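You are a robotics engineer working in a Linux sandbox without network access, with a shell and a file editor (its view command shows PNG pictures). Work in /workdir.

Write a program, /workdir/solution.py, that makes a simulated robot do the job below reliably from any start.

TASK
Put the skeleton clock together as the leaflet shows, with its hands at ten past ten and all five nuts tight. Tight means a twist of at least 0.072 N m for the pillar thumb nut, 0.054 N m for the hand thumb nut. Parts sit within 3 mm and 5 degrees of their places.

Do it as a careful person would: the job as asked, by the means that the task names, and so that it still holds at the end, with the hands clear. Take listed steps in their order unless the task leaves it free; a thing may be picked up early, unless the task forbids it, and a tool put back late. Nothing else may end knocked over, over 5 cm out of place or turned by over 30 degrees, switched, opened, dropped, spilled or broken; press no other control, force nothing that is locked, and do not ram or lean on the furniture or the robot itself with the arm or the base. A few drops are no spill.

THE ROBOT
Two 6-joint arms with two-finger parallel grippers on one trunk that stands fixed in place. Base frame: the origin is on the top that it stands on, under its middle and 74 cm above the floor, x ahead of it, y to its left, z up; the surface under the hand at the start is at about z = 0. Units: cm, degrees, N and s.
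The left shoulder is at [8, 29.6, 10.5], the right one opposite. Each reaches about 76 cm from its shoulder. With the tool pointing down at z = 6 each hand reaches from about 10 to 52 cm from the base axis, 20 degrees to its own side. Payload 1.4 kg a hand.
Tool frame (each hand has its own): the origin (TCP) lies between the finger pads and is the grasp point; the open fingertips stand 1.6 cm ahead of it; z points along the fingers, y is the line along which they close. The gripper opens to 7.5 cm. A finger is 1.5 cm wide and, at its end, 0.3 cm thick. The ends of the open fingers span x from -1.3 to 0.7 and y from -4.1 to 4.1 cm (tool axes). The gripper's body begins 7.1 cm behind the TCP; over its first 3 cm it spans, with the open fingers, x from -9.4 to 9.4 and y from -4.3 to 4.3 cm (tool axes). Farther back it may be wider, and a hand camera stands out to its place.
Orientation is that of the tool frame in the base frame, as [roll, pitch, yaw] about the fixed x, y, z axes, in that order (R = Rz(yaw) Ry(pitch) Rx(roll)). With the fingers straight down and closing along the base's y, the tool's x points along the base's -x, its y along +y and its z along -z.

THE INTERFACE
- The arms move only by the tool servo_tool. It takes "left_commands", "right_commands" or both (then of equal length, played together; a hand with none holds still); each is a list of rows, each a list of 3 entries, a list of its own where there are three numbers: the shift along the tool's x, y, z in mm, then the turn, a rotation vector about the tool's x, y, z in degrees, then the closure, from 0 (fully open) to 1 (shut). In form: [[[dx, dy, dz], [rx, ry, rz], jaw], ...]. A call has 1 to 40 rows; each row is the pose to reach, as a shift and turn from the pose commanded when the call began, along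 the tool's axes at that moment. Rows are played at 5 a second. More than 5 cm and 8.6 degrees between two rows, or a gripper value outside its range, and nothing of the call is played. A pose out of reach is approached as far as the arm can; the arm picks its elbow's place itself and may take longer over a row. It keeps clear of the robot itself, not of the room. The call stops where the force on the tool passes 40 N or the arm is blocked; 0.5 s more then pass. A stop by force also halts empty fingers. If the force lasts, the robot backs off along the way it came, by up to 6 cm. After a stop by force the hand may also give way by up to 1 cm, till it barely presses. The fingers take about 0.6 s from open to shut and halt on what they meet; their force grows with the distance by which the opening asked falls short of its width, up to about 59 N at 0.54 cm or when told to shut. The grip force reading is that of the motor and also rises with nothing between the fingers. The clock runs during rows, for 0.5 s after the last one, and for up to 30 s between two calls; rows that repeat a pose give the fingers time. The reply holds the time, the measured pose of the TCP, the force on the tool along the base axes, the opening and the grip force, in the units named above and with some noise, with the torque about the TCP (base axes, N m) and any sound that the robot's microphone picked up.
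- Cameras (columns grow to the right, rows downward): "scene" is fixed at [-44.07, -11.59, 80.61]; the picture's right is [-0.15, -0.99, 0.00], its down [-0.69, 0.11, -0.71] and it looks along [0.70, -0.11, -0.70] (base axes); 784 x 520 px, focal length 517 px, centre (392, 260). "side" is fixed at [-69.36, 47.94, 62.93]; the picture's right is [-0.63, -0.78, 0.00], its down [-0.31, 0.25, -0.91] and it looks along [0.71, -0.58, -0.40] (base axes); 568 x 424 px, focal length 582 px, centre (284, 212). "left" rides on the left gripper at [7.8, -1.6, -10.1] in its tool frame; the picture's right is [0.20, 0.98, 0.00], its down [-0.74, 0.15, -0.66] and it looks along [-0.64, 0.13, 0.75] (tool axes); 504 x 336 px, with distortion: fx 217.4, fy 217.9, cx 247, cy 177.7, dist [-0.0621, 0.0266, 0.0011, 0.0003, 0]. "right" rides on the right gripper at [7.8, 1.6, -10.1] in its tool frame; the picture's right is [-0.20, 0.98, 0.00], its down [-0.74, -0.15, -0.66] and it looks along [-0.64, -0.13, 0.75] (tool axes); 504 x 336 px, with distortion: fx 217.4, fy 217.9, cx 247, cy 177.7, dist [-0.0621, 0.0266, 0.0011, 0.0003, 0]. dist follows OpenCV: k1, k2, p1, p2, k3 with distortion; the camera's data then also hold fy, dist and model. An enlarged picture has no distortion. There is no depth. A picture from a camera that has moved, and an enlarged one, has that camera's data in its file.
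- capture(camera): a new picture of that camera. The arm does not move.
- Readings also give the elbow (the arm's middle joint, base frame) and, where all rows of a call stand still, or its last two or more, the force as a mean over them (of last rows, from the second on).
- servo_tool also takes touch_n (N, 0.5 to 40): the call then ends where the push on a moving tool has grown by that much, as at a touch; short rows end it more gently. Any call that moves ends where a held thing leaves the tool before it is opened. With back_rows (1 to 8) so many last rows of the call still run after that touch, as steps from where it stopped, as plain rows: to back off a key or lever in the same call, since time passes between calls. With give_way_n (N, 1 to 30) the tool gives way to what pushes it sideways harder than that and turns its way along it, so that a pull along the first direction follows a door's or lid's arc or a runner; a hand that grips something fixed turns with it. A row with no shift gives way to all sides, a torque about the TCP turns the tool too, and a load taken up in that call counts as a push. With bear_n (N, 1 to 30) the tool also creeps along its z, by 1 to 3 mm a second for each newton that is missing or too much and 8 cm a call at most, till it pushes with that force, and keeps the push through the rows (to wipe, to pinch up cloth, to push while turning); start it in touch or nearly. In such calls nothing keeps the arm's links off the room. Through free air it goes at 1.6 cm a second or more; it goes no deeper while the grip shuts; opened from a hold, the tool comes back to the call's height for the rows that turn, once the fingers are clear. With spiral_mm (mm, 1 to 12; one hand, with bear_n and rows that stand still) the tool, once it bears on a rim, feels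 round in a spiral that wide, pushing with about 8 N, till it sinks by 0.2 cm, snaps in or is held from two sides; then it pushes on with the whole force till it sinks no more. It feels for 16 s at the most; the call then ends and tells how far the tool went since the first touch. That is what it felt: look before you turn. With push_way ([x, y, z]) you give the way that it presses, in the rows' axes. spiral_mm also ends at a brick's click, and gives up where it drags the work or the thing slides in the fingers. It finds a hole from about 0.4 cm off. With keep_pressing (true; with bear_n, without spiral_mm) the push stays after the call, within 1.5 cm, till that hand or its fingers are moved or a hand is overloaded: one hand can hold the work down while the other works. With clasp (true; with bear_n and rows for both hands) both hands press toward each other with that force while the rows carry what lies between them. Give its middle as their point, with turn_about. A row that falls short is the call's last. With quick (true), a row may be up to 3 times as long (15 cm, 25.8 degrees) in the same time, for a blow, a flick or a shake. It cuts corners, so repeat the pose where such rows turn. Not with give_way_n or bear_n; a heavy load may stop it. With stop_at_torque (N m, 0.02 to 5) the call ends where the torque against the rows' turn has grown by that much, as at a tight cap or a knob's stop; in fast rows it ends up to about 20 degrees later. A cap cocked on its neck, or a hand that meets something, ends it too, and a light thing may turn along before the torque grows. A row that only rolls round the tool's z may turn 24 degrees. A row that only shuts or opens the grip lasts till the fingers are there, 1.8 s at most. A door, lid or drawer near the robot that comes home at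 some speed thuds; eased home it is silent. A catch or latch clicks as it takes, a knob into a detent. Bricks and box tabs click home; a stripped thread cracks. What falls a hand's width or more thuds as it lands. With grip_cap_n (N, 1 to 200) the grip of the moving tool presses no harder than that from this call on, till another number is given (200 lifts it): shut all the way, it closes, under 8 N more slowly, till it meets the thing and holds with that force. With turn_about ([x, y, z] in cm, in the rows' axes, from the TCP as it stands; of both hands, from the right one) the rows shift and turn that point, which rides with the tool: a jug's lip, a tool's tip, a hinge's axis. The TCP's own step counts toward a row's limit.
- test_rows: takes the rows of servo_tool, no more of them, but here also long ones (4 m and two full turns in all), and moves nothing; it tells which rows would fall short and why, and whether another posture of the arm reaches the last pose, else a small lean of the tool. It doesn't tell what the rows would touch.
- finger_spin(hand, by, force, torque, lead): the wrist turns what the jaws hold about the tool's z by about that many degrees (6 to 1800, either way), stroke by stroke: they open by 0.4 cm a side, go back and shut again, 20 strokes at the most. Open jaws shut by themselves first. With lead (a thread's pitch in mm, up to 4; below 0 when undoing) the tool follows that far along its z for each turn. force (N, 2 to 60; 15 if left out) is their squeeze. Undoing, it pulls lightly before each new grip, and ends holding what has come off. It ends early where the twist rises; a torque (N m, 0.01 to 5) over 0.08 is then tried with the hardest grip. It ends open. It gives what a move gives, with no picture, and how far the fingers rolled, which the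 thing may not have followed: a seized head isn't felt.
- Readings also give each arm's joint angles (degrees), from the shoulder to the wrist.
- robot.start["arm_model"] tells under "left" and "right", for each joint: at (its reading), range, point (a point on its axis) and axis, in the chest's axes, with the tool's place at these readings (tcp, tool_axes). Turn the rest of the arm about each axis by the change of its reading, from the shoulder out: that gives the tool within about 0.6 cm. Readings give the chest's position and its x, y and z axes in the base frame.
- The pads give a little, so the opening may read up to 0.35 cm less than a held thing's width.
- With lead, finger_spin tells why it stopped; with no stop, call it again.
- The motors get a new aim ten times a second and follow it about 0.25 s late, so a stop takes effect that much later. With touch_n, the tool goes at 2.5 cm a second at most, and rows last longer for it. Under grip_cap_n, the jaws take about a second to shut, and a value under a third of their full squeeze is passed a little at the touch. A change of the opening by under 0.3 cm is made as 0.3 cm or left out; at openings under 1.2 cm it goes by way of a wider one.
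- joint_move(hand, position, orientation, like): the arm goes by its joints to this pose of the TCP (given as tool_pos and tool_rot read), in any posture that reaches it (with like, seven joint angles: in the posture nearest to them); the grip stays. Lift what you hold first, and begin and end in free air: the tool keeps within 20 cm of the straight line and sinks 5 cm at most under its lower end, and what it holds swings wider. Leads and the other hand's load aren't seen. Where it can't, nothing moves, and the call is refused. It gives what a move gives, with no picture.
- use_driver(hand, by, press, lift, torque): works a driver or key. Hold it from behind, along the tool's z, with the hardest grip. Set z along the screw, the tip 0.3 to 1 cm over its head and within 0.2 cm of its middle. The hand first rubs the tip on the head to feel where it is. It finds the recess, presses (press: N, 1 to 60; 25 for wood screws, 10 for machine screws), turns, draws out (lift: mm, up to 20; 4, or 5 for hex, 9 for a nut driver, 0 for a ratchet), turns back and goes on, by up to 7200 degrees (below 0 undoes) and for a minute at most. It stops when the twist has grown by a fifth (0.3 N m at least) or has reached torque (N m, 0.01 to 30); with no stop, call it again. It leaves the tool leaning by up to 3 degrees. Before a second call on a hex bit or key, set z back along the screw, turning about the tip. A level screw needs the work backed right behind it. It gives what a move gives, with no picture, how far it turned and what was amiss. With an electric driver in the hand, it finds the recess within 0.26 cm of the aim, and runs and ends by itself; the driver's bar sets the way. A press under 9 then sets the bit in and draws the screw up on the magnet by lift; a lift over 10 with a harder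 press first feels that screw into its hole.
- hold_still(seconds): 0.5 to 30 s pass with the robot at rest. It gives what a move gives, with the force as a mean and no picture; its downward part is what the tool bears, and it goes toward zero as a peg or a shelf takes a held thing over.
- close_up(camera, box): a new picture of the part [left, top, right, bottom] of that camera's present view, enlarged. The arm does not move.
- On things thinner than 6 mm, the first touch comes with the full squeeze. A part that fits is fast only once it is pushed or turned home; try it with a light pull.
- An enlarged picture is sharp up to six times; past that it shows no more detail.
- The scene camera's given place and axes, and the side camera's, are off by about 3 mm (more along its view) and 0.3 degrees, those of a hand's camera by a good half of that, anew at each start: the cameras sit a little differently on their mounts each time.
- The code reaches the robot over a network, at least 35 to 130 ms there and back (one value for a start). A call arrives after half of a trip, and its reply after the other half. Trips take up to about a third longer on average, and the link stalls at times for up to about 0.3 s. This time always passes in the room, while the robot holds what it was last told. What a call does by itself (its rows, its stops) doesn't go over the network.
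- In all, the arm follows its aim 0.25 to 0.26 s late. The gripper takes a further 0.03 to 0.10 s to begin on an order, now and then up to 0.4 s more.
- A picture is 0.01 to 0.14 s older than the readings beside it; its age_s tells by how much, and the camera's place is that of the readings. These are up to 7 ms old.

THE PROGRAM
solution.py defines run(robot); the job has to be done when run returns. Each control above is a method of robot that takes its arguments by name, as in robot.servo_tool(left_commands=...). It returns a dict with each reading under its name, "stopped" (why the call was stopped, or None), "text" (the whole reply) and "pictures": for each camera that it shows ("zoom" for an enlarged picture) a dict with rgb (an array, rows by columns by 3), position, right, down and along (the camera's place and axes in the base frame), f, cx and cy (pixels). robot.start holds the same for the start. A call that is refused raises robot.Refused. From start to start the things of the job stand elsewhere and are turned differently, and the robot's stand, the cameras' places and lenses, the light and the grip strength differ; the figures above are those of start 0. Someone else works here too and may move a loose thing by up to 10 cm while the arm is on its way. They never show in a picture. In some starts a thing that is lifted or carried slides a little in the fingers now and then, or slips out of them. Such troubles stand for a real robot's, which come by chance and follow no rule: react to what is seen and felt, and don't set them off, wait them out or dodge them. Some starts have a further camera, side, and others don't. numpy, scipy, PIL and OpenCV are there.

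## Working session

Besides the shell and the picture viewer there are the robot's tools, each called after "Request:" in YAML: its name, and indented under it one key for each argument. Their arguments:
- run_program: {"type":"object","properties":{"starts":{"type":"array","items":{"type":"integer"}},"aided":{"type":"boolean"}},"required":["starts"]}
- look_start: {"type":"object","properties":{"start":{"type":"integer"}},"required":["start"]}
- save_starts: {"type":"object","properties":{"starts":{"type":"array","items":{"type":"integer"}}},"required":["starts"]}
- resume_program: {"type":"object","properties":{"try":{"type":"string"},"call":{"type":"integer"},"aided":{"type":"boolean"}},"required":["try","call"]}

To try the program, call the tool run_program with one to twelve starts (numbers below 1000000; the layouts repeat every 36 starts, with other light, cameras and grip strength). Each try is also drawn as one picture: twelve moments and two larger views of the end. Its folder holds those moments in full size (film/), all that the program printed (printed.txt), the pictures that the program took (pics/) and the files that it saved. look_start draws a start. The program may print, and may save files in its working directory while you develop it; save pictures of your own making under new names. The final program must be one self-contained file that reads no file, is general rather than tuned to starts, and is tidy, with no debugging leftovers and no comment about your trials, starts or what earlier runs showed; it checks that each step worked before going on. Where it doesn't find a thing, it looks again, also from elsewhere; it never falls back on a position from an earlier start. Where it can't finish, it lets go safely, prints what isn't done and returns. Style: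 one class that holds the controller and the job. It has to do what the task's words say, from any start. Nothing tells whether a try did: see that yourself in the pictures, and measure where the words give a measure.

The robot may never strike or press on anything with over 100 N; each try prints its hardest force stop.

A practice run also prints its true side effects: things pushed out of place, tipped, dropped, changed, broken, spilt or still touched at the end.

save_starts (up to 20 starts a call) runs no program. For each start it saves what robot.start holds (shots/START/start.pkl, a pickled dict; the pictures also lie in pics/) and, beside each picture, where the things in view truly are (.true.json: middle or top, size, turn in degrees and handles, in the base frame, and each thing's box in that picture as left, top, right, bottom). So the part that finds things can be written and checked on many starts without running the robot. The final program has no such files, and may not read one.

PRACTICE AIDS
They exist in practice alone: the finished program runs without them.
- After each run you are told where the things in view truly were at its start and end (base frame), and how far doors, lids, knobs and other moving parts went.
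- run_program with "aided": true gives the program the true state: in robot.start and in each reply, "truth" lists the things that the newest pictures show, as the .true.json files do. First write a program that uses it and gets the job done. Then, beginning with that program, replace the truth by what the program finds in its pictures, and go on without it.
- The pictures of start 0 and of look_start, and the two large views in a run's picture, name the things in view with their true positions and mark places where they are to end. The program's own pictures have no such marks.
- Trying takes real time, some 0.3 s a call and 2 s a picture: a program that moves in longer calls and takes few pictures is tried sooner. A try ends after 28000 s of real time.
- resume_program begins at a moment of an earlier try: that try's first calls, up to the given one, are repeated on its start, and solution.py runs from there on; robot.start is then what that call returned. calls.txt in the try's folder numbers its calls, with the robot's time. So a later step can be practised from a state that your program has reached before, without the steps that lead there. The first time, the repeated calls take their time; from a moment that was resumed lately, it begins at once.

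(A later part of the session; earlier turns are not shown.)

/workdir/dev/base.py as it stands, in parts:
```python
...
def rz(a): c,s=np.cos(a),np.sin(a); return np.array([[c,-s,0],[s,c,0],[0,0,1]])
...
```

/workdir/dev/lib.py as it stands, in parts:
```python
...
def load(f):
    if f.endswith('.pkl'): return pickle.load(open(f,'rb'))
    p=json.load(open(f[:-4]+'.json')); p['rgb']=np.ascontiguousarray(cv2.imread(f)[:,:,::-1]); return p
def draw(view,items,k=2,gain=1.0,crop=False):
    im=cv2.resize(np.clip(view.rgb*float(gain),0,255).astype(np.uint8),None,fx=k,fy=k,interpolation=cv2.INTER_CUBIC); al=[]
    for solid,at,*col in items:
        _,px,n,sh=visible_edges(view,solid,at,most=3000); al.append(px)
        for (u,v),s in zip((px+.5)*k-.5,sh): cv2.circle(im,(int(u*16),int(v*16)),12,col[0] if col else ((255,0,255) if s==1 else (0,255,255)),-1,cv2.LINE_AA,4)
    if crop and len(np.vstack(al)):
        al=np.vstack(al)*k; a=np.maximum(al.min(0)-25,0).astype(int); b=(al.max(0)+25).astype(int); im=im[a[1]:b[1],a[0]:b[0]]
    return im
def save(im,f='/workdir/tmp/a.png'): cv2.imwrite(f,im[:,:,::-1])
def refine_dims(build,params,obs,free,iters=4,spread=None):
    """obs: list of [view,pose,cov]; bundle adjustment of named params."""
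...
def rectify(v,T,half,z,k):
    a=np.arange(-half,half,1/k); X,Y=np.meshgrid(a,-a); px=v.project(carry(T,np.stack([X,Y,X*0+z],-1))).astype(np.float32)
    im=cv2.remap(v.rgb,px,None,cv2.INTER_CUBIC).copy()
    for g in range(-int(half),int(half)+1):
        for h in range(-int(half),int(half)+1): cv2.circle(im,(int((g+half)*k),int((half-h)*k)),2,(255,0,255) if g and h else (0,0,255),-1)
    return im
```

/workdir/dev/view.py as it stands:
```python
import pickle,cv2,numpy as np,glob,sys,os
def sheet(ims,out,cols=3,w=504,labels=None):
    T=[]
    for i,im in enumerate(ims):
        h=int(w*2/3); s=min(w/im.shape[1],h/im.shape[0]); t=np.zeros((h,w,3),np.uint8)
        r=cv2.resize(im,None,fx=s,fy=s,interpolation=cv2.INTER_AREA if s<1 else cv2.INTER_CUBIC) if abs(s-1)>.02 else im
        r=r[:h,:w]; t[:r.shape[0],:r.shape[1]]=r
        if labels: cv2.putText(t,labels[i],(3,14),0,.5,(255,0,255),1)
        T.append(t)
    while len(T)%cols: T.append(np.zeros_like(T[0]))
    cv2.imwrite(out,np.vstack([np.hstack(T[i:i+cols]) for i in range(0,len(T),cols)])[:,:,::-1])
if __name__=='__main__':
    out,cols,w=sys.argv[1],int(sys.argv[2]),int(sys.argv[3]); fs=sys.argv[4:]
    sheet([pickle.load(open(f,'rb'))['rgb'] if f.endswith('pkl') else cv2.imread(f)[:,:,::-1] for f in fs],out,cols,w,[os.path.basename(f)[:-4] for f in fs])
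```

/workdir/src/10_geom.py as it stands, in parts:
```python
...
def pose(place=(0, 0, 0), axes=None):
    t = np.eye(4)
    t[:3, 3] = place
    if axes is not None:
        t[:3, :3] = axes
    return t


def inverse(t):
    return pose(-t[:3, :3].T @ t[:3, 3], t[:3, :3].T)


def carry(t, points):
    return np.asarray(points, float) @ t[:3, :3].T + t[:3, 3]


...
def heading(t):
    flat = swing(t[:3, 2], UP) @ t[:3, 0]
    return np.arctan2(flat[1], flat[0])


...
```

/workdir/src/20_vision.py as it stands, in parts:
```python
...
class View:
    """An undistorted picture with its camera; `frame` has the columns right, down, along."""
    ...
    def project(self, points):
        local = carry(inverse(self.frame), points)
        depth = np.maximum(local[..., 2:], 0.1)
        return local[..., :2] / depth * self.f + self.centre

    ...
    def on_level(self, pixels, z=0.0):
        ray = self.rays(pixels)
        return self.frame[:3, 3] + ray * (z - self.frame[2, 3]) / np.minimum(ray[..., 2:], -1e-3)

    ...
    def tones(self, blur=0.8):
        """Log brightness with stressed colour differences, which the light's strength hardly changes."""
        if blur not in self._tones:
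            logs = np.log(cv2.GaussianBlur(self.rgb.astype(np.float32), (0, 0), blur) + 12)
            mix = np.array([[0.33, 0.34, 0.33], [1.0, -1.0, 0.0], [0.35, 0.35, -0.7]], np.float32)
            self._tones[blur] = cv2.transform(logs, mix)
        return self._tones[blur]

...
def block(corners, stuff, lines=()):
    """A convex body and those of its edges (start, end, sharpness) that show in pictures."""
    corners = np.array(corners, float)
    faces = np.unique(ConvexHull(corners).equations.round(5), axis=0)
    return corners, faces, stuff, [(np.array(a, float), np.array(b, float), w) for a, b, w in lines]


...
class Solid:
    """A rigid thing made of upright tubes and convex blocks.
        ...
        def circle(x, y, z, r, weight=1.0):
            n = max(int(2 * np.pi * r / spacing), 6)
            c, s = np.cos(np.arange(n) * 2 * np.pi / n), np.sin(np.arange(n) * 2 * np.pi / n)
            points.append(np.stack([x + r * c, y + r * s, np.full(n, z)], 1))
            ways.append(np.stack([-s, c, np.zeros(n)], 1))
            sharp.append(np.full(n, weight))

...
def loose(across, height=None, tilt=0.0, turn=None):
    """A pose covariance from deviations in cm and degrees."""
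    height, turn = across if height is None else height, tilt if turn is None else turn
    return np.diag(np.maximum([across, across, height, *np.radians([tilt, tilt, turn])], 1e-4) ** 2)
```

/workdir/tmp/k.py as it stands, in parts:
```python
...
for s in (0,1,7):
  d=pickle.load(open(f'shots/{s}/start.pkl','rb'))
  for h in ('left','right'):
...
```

View /workdir/tmp/a.png

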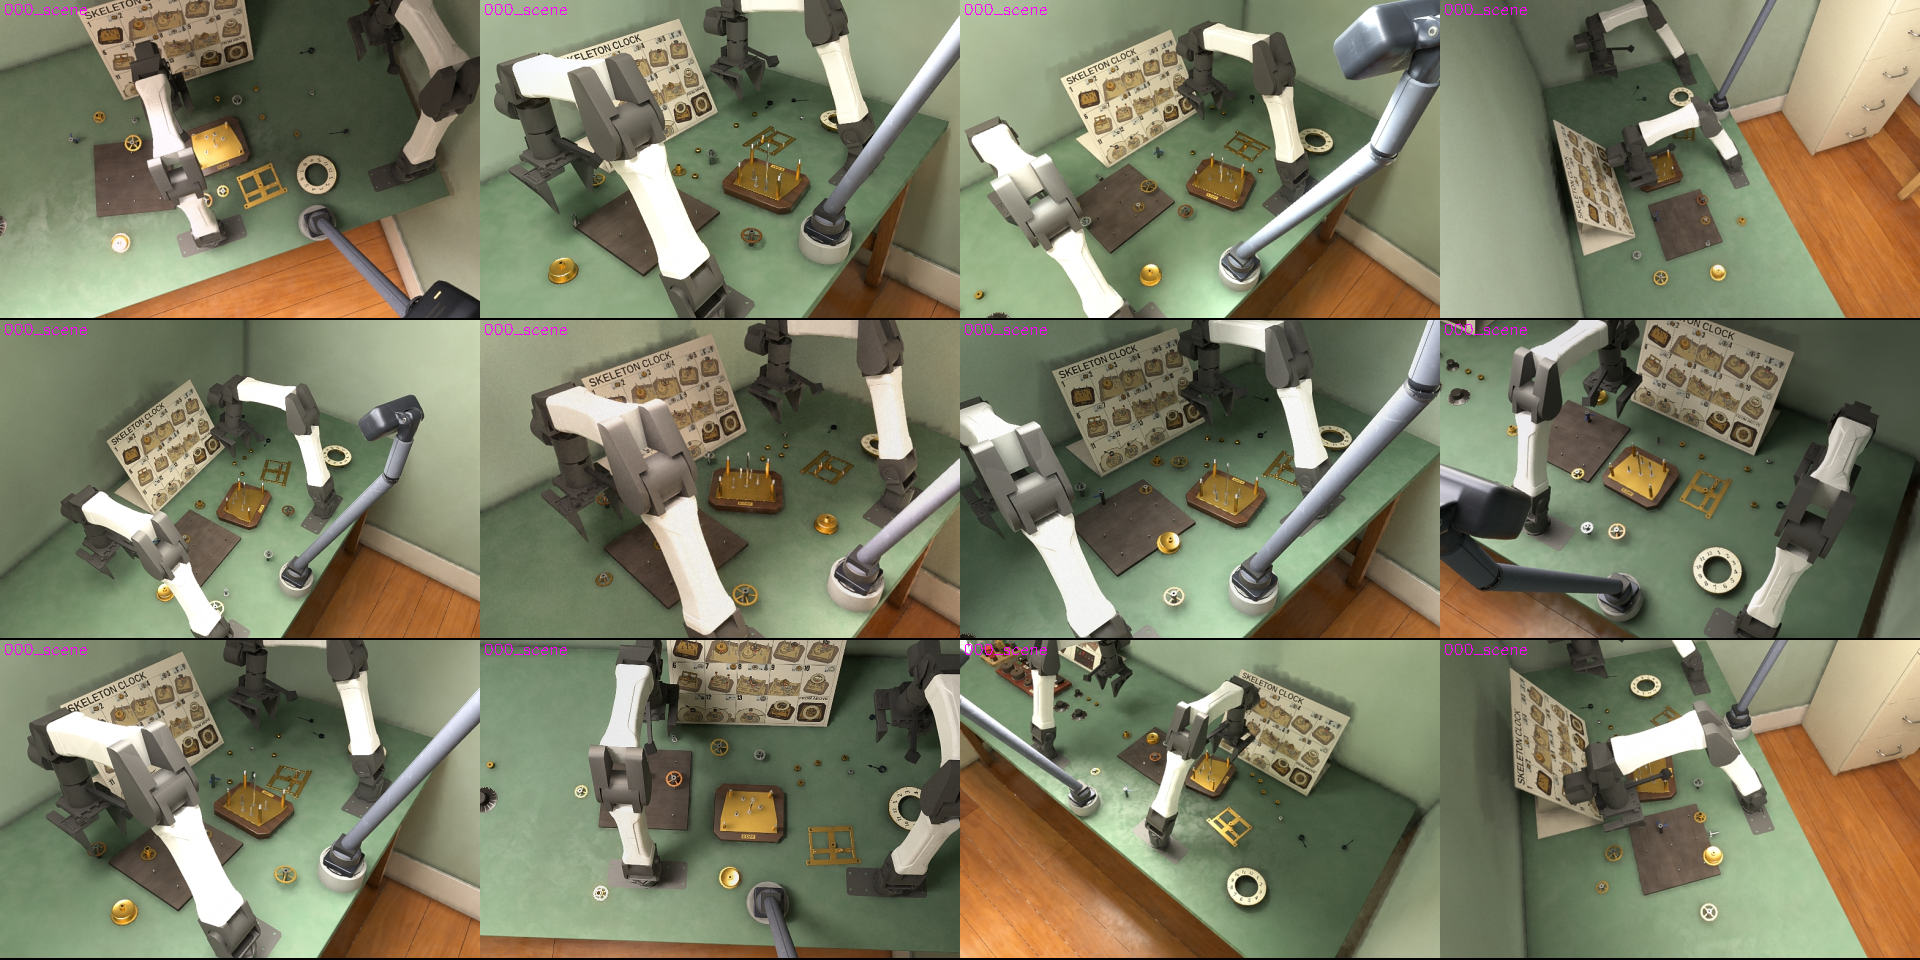

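```bash
cd /workdir; cat > tmp/m7.py <<'E'
exec(open('/workdir/dev/lib.py').read())
def leaf(p):
    g=type('P',(),p)
    F=[(-g.w,g.y0,g.z0),(g.w,g.y0,g.z0),(g.w,g.y1,g.z1),(-g.w,g.y1,g.z1)]
    return Solid([],[block(F+[np.add(f,[0,.3,-.1]) for f in F],'paper',[(F[i],F[(i+1)%4],1) for i in range(4)])])
P=dict(w=21,y0=-9.65,z0=.2,y1=4,z1=26.5)
S=leaf(P)
def paper(v):
    t=v.tones(1.5); g=np.median(t.reshape(-1,3)[t.reshape(-1,3)[:,1]<np.percentile(t[...,1],40)],0)
    return ((t[...,1]>g[1]+.17)&(t[...,1]<g[1]+.55)).astype(np.float32)
inn=np.array([(x,-9.65+13.65*s,26.5*s) for x in np.linspace(-19.5,19.5,9) for s in np.linspace(.05,.95,6)])
out=np.array([(x,-9.65+13.65*s,26.5*s) for x in np.linspace(-19.5,19.5,9) for s in (-.1,1.1)]+[(x,-9.65+13.65*s,26.5*s) for x in (-23.5,23.5) for s in np.linspace(.05,.95,6)])
R={}
for s in range(36):
    vs=[View(load(f'shots/{s}/pics/000_{c}.png')) for c in ('scene','side')]
    B=np.array(json.load(open(f'shots/{s}/pics/000_scene.true.json'))['things'][0]['centre'][:2])
    ms=[cv2.GaussianBlur(paper(v),(0,0),3) for v in vs]; c=[]
    for yaw in np.radians(np.arange(-150,-30,4)):
        g=np.array([(x,y,0) for x in np.arange(-14,15,2.) for y in np.arange(22,44,2.)])@rz(yaw).T+[*B,0]; sc=0
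        for v,m in zip(vs,ms):
            f=lambda p:cv2.remap(m,v.project(g[:,None]+p@rz(yaw).T).astype(np.float32),None,1,borderValue=.5).mean(1)
            sc=sc+f(inn)-f(out)
        c.append((sc.max(),pose(g[sc.argmax()],rz(yaw))))
    c.sort(key=lambda a:-a[0])
    r=max((fit(vs,S,g,loose(3,.1,.1,5),reach=3) for _,g in c[:5]),key=lambda r:r[2]); R[s]=r[0]
    print(s,round(c[0][0],2),round(r[2],2),r[0][:2,3],np.degrees(heading(r[0])).round(1),'board',carry(inverse(r[0]),[*B,0])[:2],end=' | ' if s%2==0 else '\n')
pickle.dump(R,open('tmp/leaf.pkl','wb'))
def rect(v,T):
    X,Y=np.meshgrid(np.arange(-90,80,1/3.),np.arange(30,-80,-1/3.)); im=cv2.remap(v.rgb,v.project(carry(T,np.stack([X,Y,X*0],-1))).astype(np.float32),None,1).copy()
    for x in range(-90,80,10):
        for y in range(-80,31,10): cv2.circle(im,((x+90)*3,(30-y)*3),1,(255,0,255) if x and y else (0,0,255),-1)
    return im
sheet([rect(View(load(f'shots/{s}/pics/000_scene.png')),R[s]) for s in (0,1,9,10,17,24,27,32,35)],'tmp/a.png',3,640)
E
time python3 tmp/m7.py
```

```text
0 1.28 0.56 [57.819 -4.96 ] -45.7 board [ -0.595 -30.316] | 1 1.32 0.56 [63.192 22.643] -90.3 board [  2.091 -32.583]
2 1.18 0.48 [ 64.57 -10.57] -90.8 board [ -1.269 -44.69 ] | 3 0.72 0.29 [ 61.147 -10.378] -75.9 board [-10.884 -34.021]
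4 1.18 0.61 [62.215  9.594] -92.7 board [ 10.39  -39.767] | 5 1.17 0.52 [63.618 -7.978] -90.2 board [  0.316 -33.818]
6 1.28 0.4 [ 63.447 -17.46 ] -88.6 board [ -1.787 -40.914] | 7 1.42 0.53 [62.461 19.566] -90.5 board [ -3.401 -40.491]
8 1.48 0.52 [64.315 27.462] -88.2 board [  5.868 -38.715] | 9 0.81 0.41 [62.853 26.13 ] -85.0 board [  1.172 -26.959]
10 0.99 0.59 [ 63.311 -16.924] -89.3 board [ -0.965 -33.901] | 11 1.5 0.4 [64.163  8.924] -90.4 board [ -3.701 -37.492]
12 1.18 0.44 [64.741  1.768] -91.1 board [  3.466 -30.579] | 13 1.39 0.48 [64.918 -8.436] -90.2 board [ -1.054 -30.321]
14 1.15 0.46 [63.242 -4.115] -84.1 board [ -0.217 -27.065] | 15 1.09 0.61 [ 64.213 -17.055] -88.4 board [ -2.264 -40.666]
16 0.73 0.48 [62.821  0.049] -91.0 board [ -2.048 -23.859] | 17 1.52 0.53 [64.442 10.676] -88.3 board [ -3.922 -33.641]
18 0.84 0.58 [61.819 13.471] -88.8 board [ -0.911 -40.909] | 19 1.71 0.6 [63.618 16.51 ] -87.7 board [ -6.81  -32.569]
20 1.06 0.53 [62.734  8.043] -90.8 board [  2.197 -34.608] | 21 1.48 0.43 [58.908  9.484] -92.7 board [ -4.03  -25.622]
22 0.85 0.47 [67.015 -8.842] -89.8 board [ -3.346 -39.606] | 23 1.2 0.55 [62.953 18.266] -88.2 board [ -7.161 -33.147]
24 1.41 0.49 [58.121 19.549] -90.9 board [  1.773 -28.298] | 25 0.96 0.41 [62.811  0.46 ] -85.5 board [  5.471 -32.947]
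26 1.08 0.5 [63.338 -0.864] -88.1 board [ -4.626 -22.997] | 27 1.14 0.6 [56.654  6.075] -89.7 board [  1.071 -34.261]
28 1.45 0.46 [ 58.883 -22.077] -89.9 board [ -8.458 -35.864] | 29 0.79 0.43 [64.419 -2.596] -91.2 board [ -2.576 -40.879]
30 1.33 0.54 [64.878 11.572] -89.8 board [ -2.135 -31.571] | 31 0.54 0.49 [ 62.958 -16.207] -93.2 board [ -7.463 -36.339]
32 1.26 0.48 [ 62.038 -37.655] -88.8 board [-11.969 -24.191] | 33 1.22 0.48 [58.917 -0.142] -88.5 board [ -4.641 -33.906]
34 1.24 0.44 [ 62.332 -19.186] -88.8 board [-10.256 -30.716] | 35 1.38 0.52 [61.755  1.662] -89.9 board [-10.587 -28.137]
real	0m8.079s
user	0m7.961s
sys	0m0.200s
```

View /workdir/tmp/a.png

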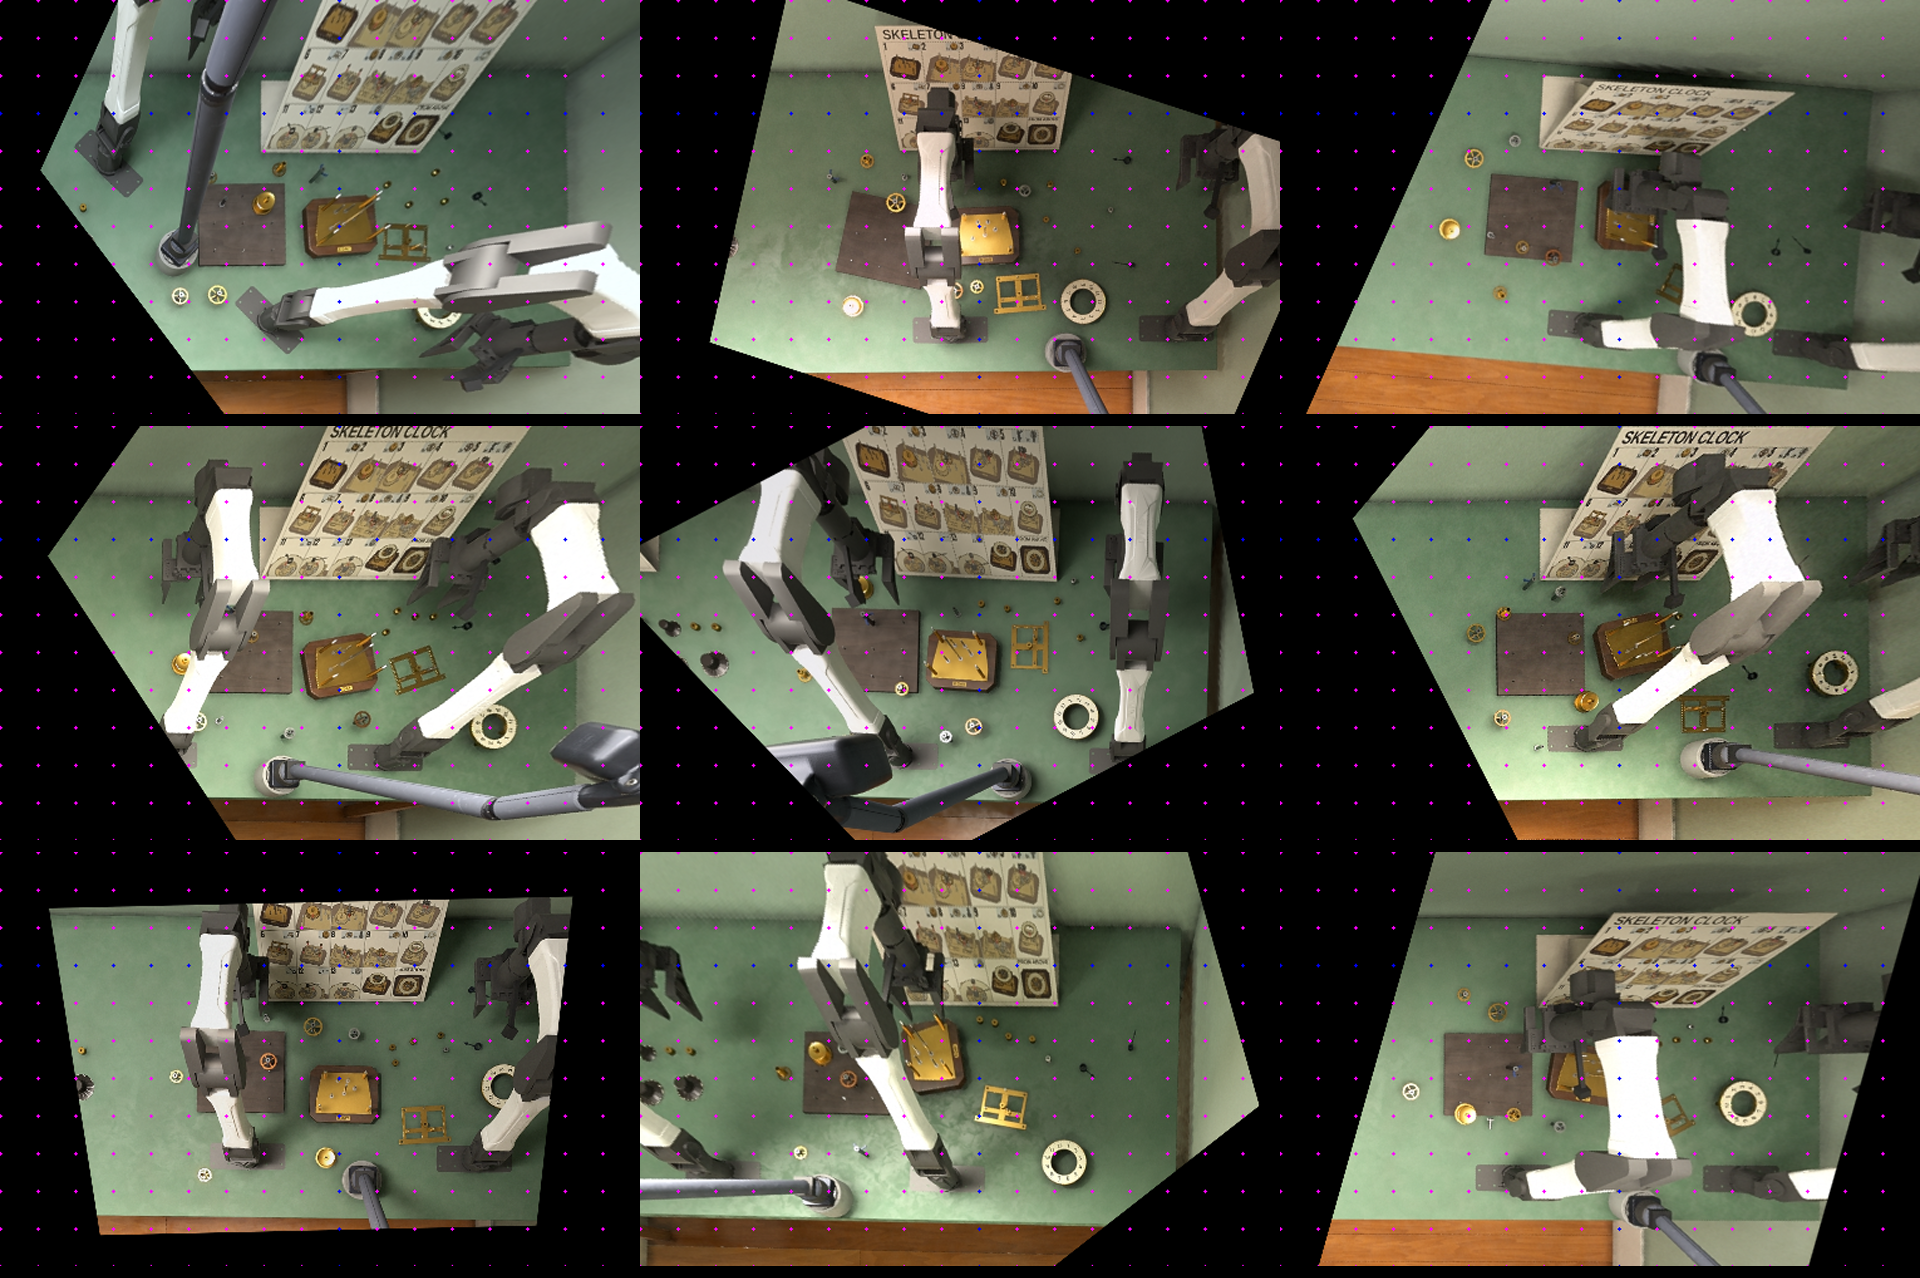

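```bash
cd /workdir; cat > tmp/m8.py <<'E'
exec(open('/workdir/dev/lib.py').read())
R=pickle.load(open('tmp/leaf.pkl','rb'))
v=View(load('shots/0/pics/000_scene.png'))
print('floor/baseboard',carry(inverse(R[0]),v.on_level([(575,345),(784,432)],-74)))
print('table corner',carry(inverse(R[0]),v.on_level([(412,100)],0)))
def leaf(p):
    g=type('P',(),p)
    F=[(-g.w,g.y0,g.z0),(g.w,g.y0,g.z0),(g.w,g.y1,g.z1),(-g.w,g.y1,g.z1)]
    return Solid([],[block(F+[np.add(f,[0,.3,-.1]) for f in F],'paper',[(F[i],F[(i+1)%4],1) for i in range(4)])])
P=dict(w=21,y0=-9.65,z0=.2,y1=4,z1=26.5)
obs=[[View(load(f'shots/{s}/pics/000_{c}.png')),R[s],loose(.5,.3,.3,.5),R[s]] for s in (0,1,4,7,8,10,15,17,18,19,20,23,27,30,35) for c in ('scene','side')]
refine_dims(leaf,P,obs,['w','y1','z1','z0'],iters=4)
ims=[]
for s,c in ((35,(-23,-30)),(24,(-27,-30)),(0,(-26,-30))):
    v=View(load(f'shots/{s}/pics/000_scene.png')); ims.append(rectify(v,R[s]@pose([*c,0]),15,1,20))
save(np.hstack(ims))
E
python3 tmp/m8.py
```

```text
floor/baseboard [[  63.309  -63.335  -73.952]
 [  71.331 -129.89   -73.972]]
table corner [[61.005 10.369  0.066]]
it 0 score 0.631 max step 0.483
it 1 score 0.687 max step 0.403
it 2 score 0.711 max step 0.247
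it 3 score 0.731 max step 0.188
w=21.229(±0.02), y1=5.321(±0.04), z1=26.172(±0.06), z0=0.251(±0.07)
```

View /workdir/tmp/a.png

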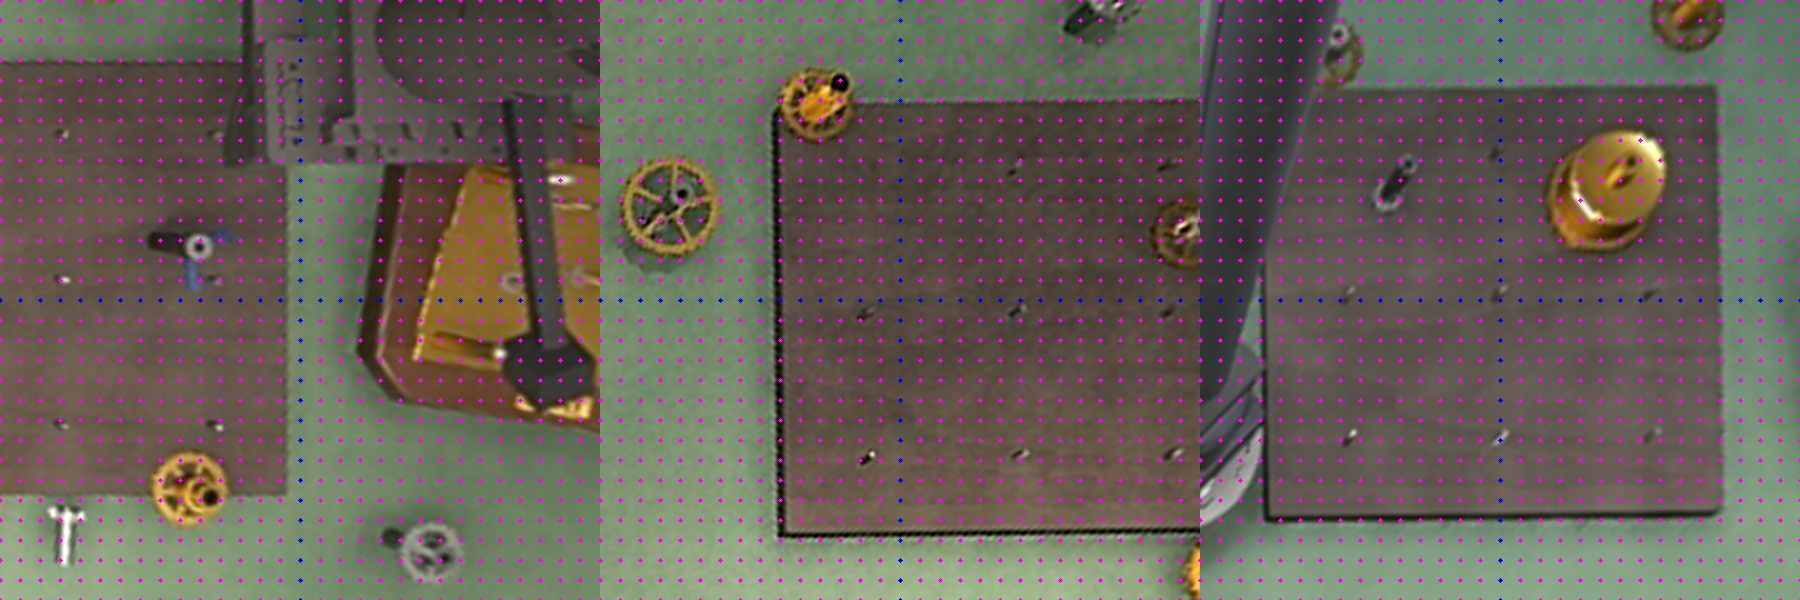

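```bash
cd /workdir; cat dev/e4.py; ls runs/008_start29 runs/009_start29; python3 dev/view.py tmp/a.png 3 620 $(ls runs/009_start29/*.pkl | head -12)
```

```text
def run(robot):
    b = J(robot); h='left'
    b.home(h,[33,30,18],down(0,20))
    cam=np.array(robot.start['pictures']['scene']['position'])
    for name,mode,jaw in (('x',1,.7),('xo',1,0.)):
        p=np.array([33,24,13.])
        ray=p+[0,0,6]-cam; ray/=np.linalg.norm(ray)
        x=-ray; z=np.array([0,0,-1.]); z-=x*(z@x); z/=np.linalg.norm(z); y=np.cross(z,x)
        R=down(-61,0); q=ik(h,p,R); print(np.degrees(q).round(0))
        b.goq(h,q,hold=3,jaw=jaw); print(np.degrees(q-b.q(h)).round(1),b.last['stopped'],b.last['left_width'])
        b.zoom('scene',name+'_all',p-R[:,2]*10,z=1.9); b.zoom('scene',name+'_tip',p-R[:,2]*3.5,z=4.0)
    b.goq(h,np.radians([0,-5,10,-15,0,0]),jaw=.6)
    for z in (1,4,12):
      for pit,roll in ((0,0),(20,0),(-15,0),(0,60),(0,90),(0,-90),(-15,90),(0,115)):
        out=[]; last=''
        for r in (8,10,12,14,16,18,21,24):
            R=down(0,pit)@rz(np.radians(roll)); p=np.array([6+r,30,z]); q=ik(h,p,R)
            p0,R0=fk(h,b.qc[h]); t=robot.test_rows(left_commands=[[(R0.T@(p-p0)*10).tolist(),Rot.from_matrix(R0.T@R).as_rotvec(degrees=True).tolist(),.6]])['text']
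            if 'short' not in t: out.append(r); break
            last=t
        print(z,pit,roll,out,np.degrees(q).round(0),last[40:130])
    print(t)
runs/008_start29:
calls.txt
film
film.png
jaw0.4.pkl
jaw0.6.pkl
jaw0.8.pkl
jaw0.86.pkl
jaw1.pkl
pics
printed.txt
shut_tip.pkl
solution.py
x_all.pkl
x_hand.pkl
x_side.pkl
x_tip.pkl
xo_all.pkl
xo_hand.pkl
xo_side.pkl
xo_tip.pkl
y_all.pkl
y_hand.pkl
y_side.pkl
y_tip.pkl

runs/009_start29:
calls.txt
film
film.png
pics
printed.txt
solution.py
x_all.pkl
x_tip.pkl
xo_all.pkl
xo_tip.pkl
```

View /workdir/tmp/a.png

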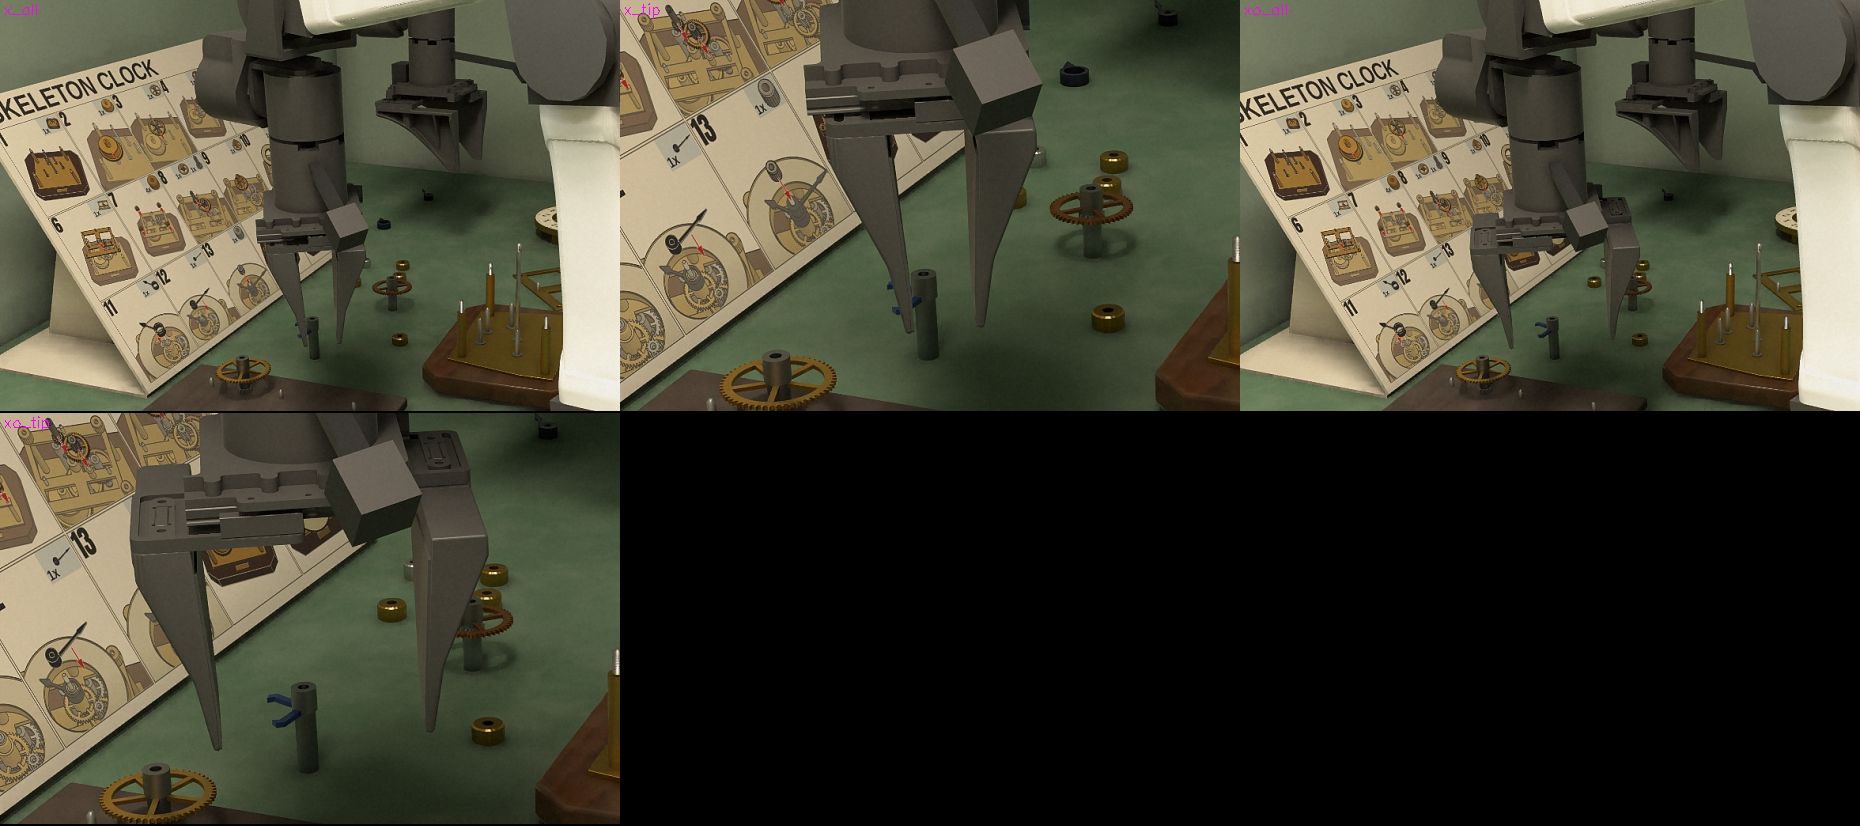

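```bash
cd /workdir; cat > tmp/m9.py <<'E'
exec(open('/workdir/dev/lib.py').read())
def fingers(p,w):
    g=type('P',(),p); B=[]
    for s in(1,-1):
        f=lambda x,y,z:(x,s*(w/2+g.e+y),z)
        a,b,c,d=f(g.x0,0,g.z),f(g.x0,g.t0,g.z),f(g.x1,g.t1,g.z),f(g.x1,0,g.z)
        A,Bb,C,D=f(g.X0,0,-1.2),f(g.X0,g.T0,-1.2),f(g.X1,g.T1,-1.2),f(g.X1,0,-1.2)
        B.append(block([a,b,c,d,A,Bb,C,D],'robot',[(a,A,.3),(b,Bb,1),(c,C,1),(d,D,1),(a,d,1),(b,c,1),(c,d,1)]))
    return Solid([],B)
P=dict(e=0,z=1.6,x0=.65,x1=-.6,X0=.65,X1=-3.1,t0=.3,t1=.3,T0=.75,T1=.75)
fs=[f'runs/008_start29/{n}.pkl' for n in('xo_hand','jaw0.4','jaw0.6','jaw0.8','jaw1','x_hand')]
ims=[]
for f in fs:
    p=load(f); v=View(p); h=p['cam']; s=p['state']; T=pose(s[h+'_tool_pos'],Rotation.from_euler('xyz',s[h+'_tool_rot'],degrees=True).as_matrix()); w=s[h+'_width']
    print(f,w,v.f,v.size,inverse(T)@v.told)
    ims.append(draw(v,[(fingers(P,w),T)],gain=2.2))
sheet(ims,'tmp/a.png',3,660)
E
python3 tmp/m9.py | head -8
```

```text
runs/008_start29/xo_hand.pkl 7.49 593.4 [504 332] [[  0.204  -0.74   -0.641   7.775]
 [  0.979   0.154   0.134  -1.757]
 [  0.     -0.655   0.756 -10.169]
 [  0.      0.      0.      1.   ]]
runs/008_start29/jaw0.4.pkl 4.48 896.4 [504 332] [[  0.204  -0.739  -0.642   7.786]
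 [  0.979   0.154   0.134  -1.759]
 [  0.     -0.656   0.755 -10.16 ]
 [  0.      0.      0.      1.   ]]
```

View /workdir/tmp/a.png

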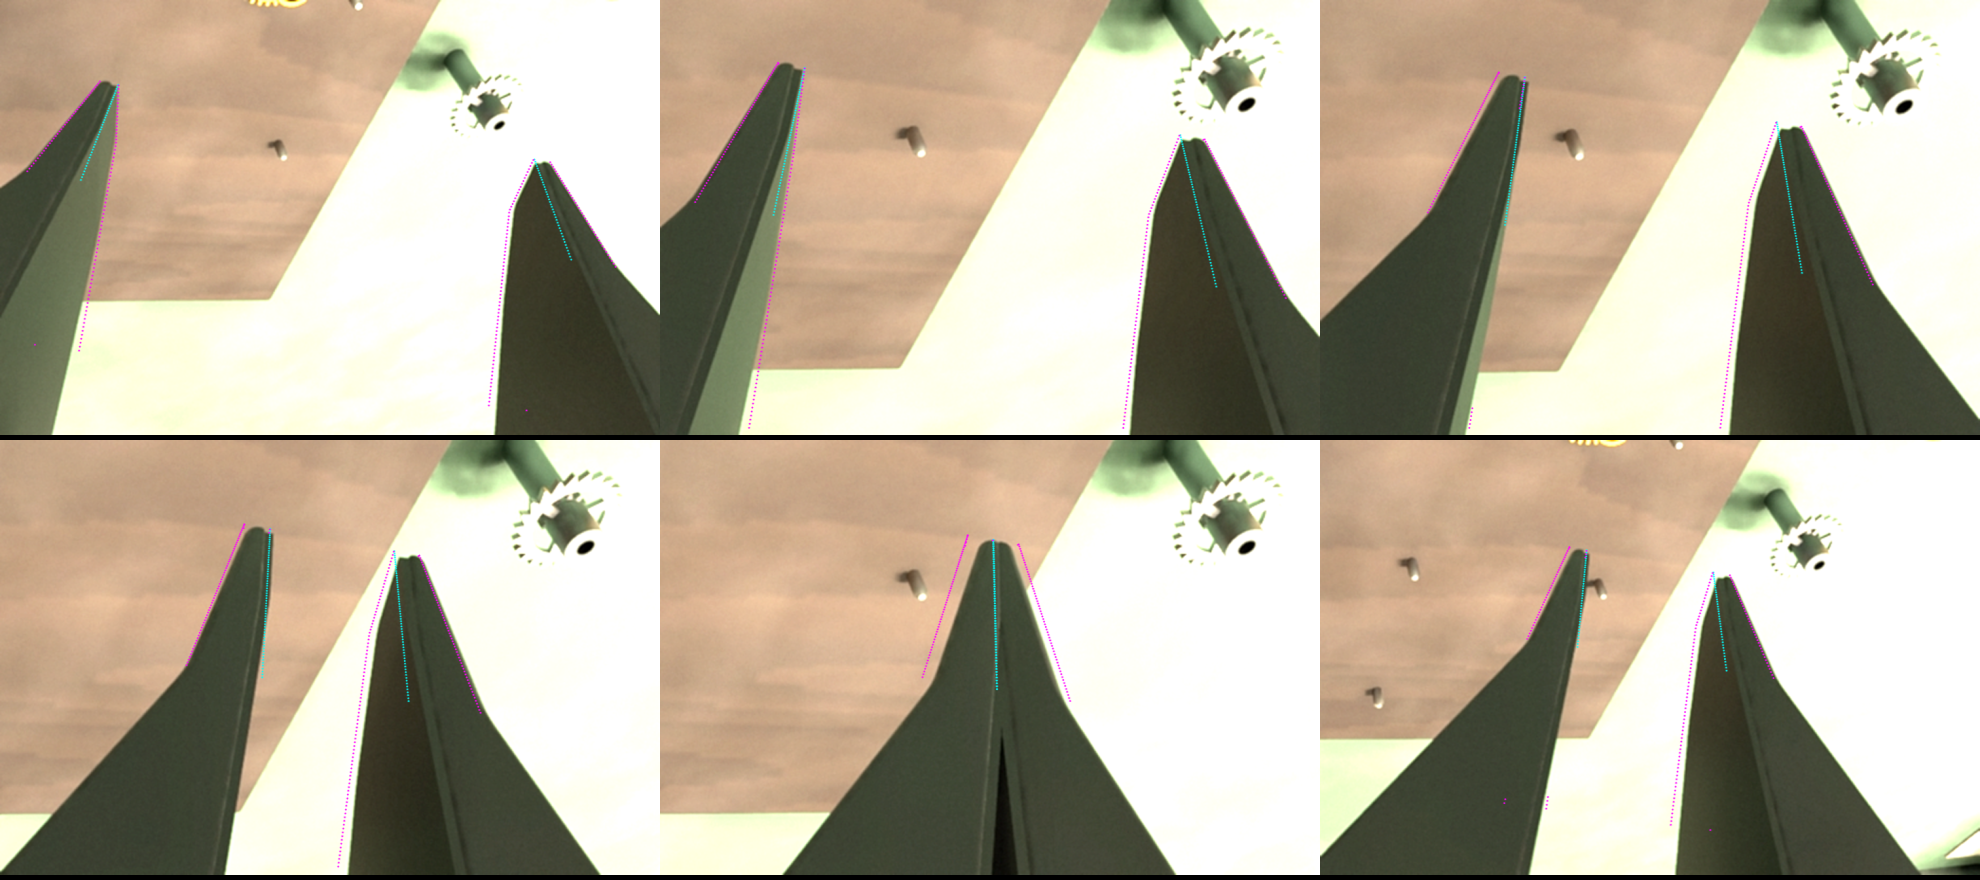

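```bash
cd /workdir; cat > tmp/m9.py <<'E'
exec(open('/workdir/dev/lib.py').read())
def fingers(p,w=7.5):
    g=type('P',(),p); B=[]
    for s in(1,-1):
        f=lambda x,y,z:(x,s*(w/2+y),z)
        a,b,c,d=f(g.x0,g.e,g.z),f(g.x0,g.t0,g.z),f(g.x1,g.t0,g.z),f(g.x1,g.e,g.z)
        A,Bb,C,D=f(g.X0,g.E,g.k),f(g.X0,g.T0,g.k),f(g.X1,g.T0,g.k),f(g.X1,g.E,g.k)
        B.append(block([a,b,c,d,A,Bb,C,D],'robot',[(b,Bb,1),(d,D,1),(a,d,1),(a,b,1)]))
        a,b,c,d=f(g.X0,.4,-5.6),f(g.X0,g.T2,-5.6),f(g.X2,g.T2,-5.6),f(g.X2,g.E2,-5.6)
        B.append(block([a,b,c,d,A,Bb,C,D],'robot',[(b,Bb,1),(D,np.add(D,np.subtract(d,D)*.6),1)]))
    return Solid([],B)
P=dict(e=0,E=0,E2=.4,z=1.6,x0=.65,x1=-.6,X0=.65,X1=-3.1,t0=.3,T0=.75,k=-1.2,T2=2.5,X2=-7.1)
obs=[]; tag=[]
for s in range(36):
    st=pickle.load(open(f'shots/{s}/start.pkl','rb'))
    for h in('left','right'):
        p=dict(st['pictures'][h]); K=np.array([[p['f'],0,p['cx']-.5],[0,p['fy'],p['cy']-.5],[0,0,1]]); K2=np.array([[p['f']*1.5,0,377.5],[0,p['f']*1.5,119.5],[0,0,1]])
        m=cv2.initUndistortRectifyMap(K,np.array(p['dist']),None,K2,(756,330),cv2.CV_32FC1); p.update(rgb=cv2.remap(p['rgb'],*m,cv2.INTER_CUBIC),f=p['f']*1.5,cx=378,cy=120)
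        v=View(p); T=pose(st[h+'_tool_pos'],Rotation.from_euler('xyz',st[h+'_tool_rot'],degrees=True).as_matrix())
        v.frame=inverse(T)@v.told; C=loose(.17,.2,.17); at,_,sc=fit([v],fingers(P),np.eye(4),C,reach=.6)
        obs.append([v,at,C,np.eye(4)]); tag.append(h)
refine_dims(fingers,P,obs,[k for k in P if k not in('e','x0')],iters=8)
for h in('left','right'):
    O=[o for o,t in zip(obs,tag) if t==h]; told=np.array([o[0].frame[:3,3] for o in O]); true=np.array([(inverse(o[1])@o[0].frame)[:3,3] for o in O])
    print(h,'told',told.mean(0),told.std(0),'true',true.mean(0),true.std(0),'diff',(true-told).std(0))
sheet([draw(o[0],[(fingers(P),o[1])],gain=1.7) for o in obs[:4]],'tmp/a.png',2,900)
E
python3 tmp/m9.py
```

```text
it 0 score 0.548 max step 0.273
it 1 score 0.725 max step 0.063
it 2 score 0.733 max step 0.006
it 3 score 0.733 max step 0.001
it 4 score 0.733 max step 0.075
it 5 score 0.734 max step 0.018
it 6 score 0.735 max step 0.004
it 7 score 0.734 max step 0.023
E=0.085, E2=0.384, z=1.463(±0.02), x1=-0.544, X0=0.670, X1=-2.848(±0.02), t0=0.259, T0=0.732, k=-1.183(±0.02), T2=2.566, X2=-6.860(±0.05)
left told [  7.744  -1.624 -10.124] [0.104 0.096 0.021] true [  7.787  -1.59  -10.109] [0.142 0.125 0.163] diff [0.168 0.146 0.166]
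right told [  7.758   1.612 -10.127] [0.021 0.029 0.015] true [  7.856   1.604 -10.141] [0.166 0.096 0.175] diff [0.17  0.106 0.177]
```

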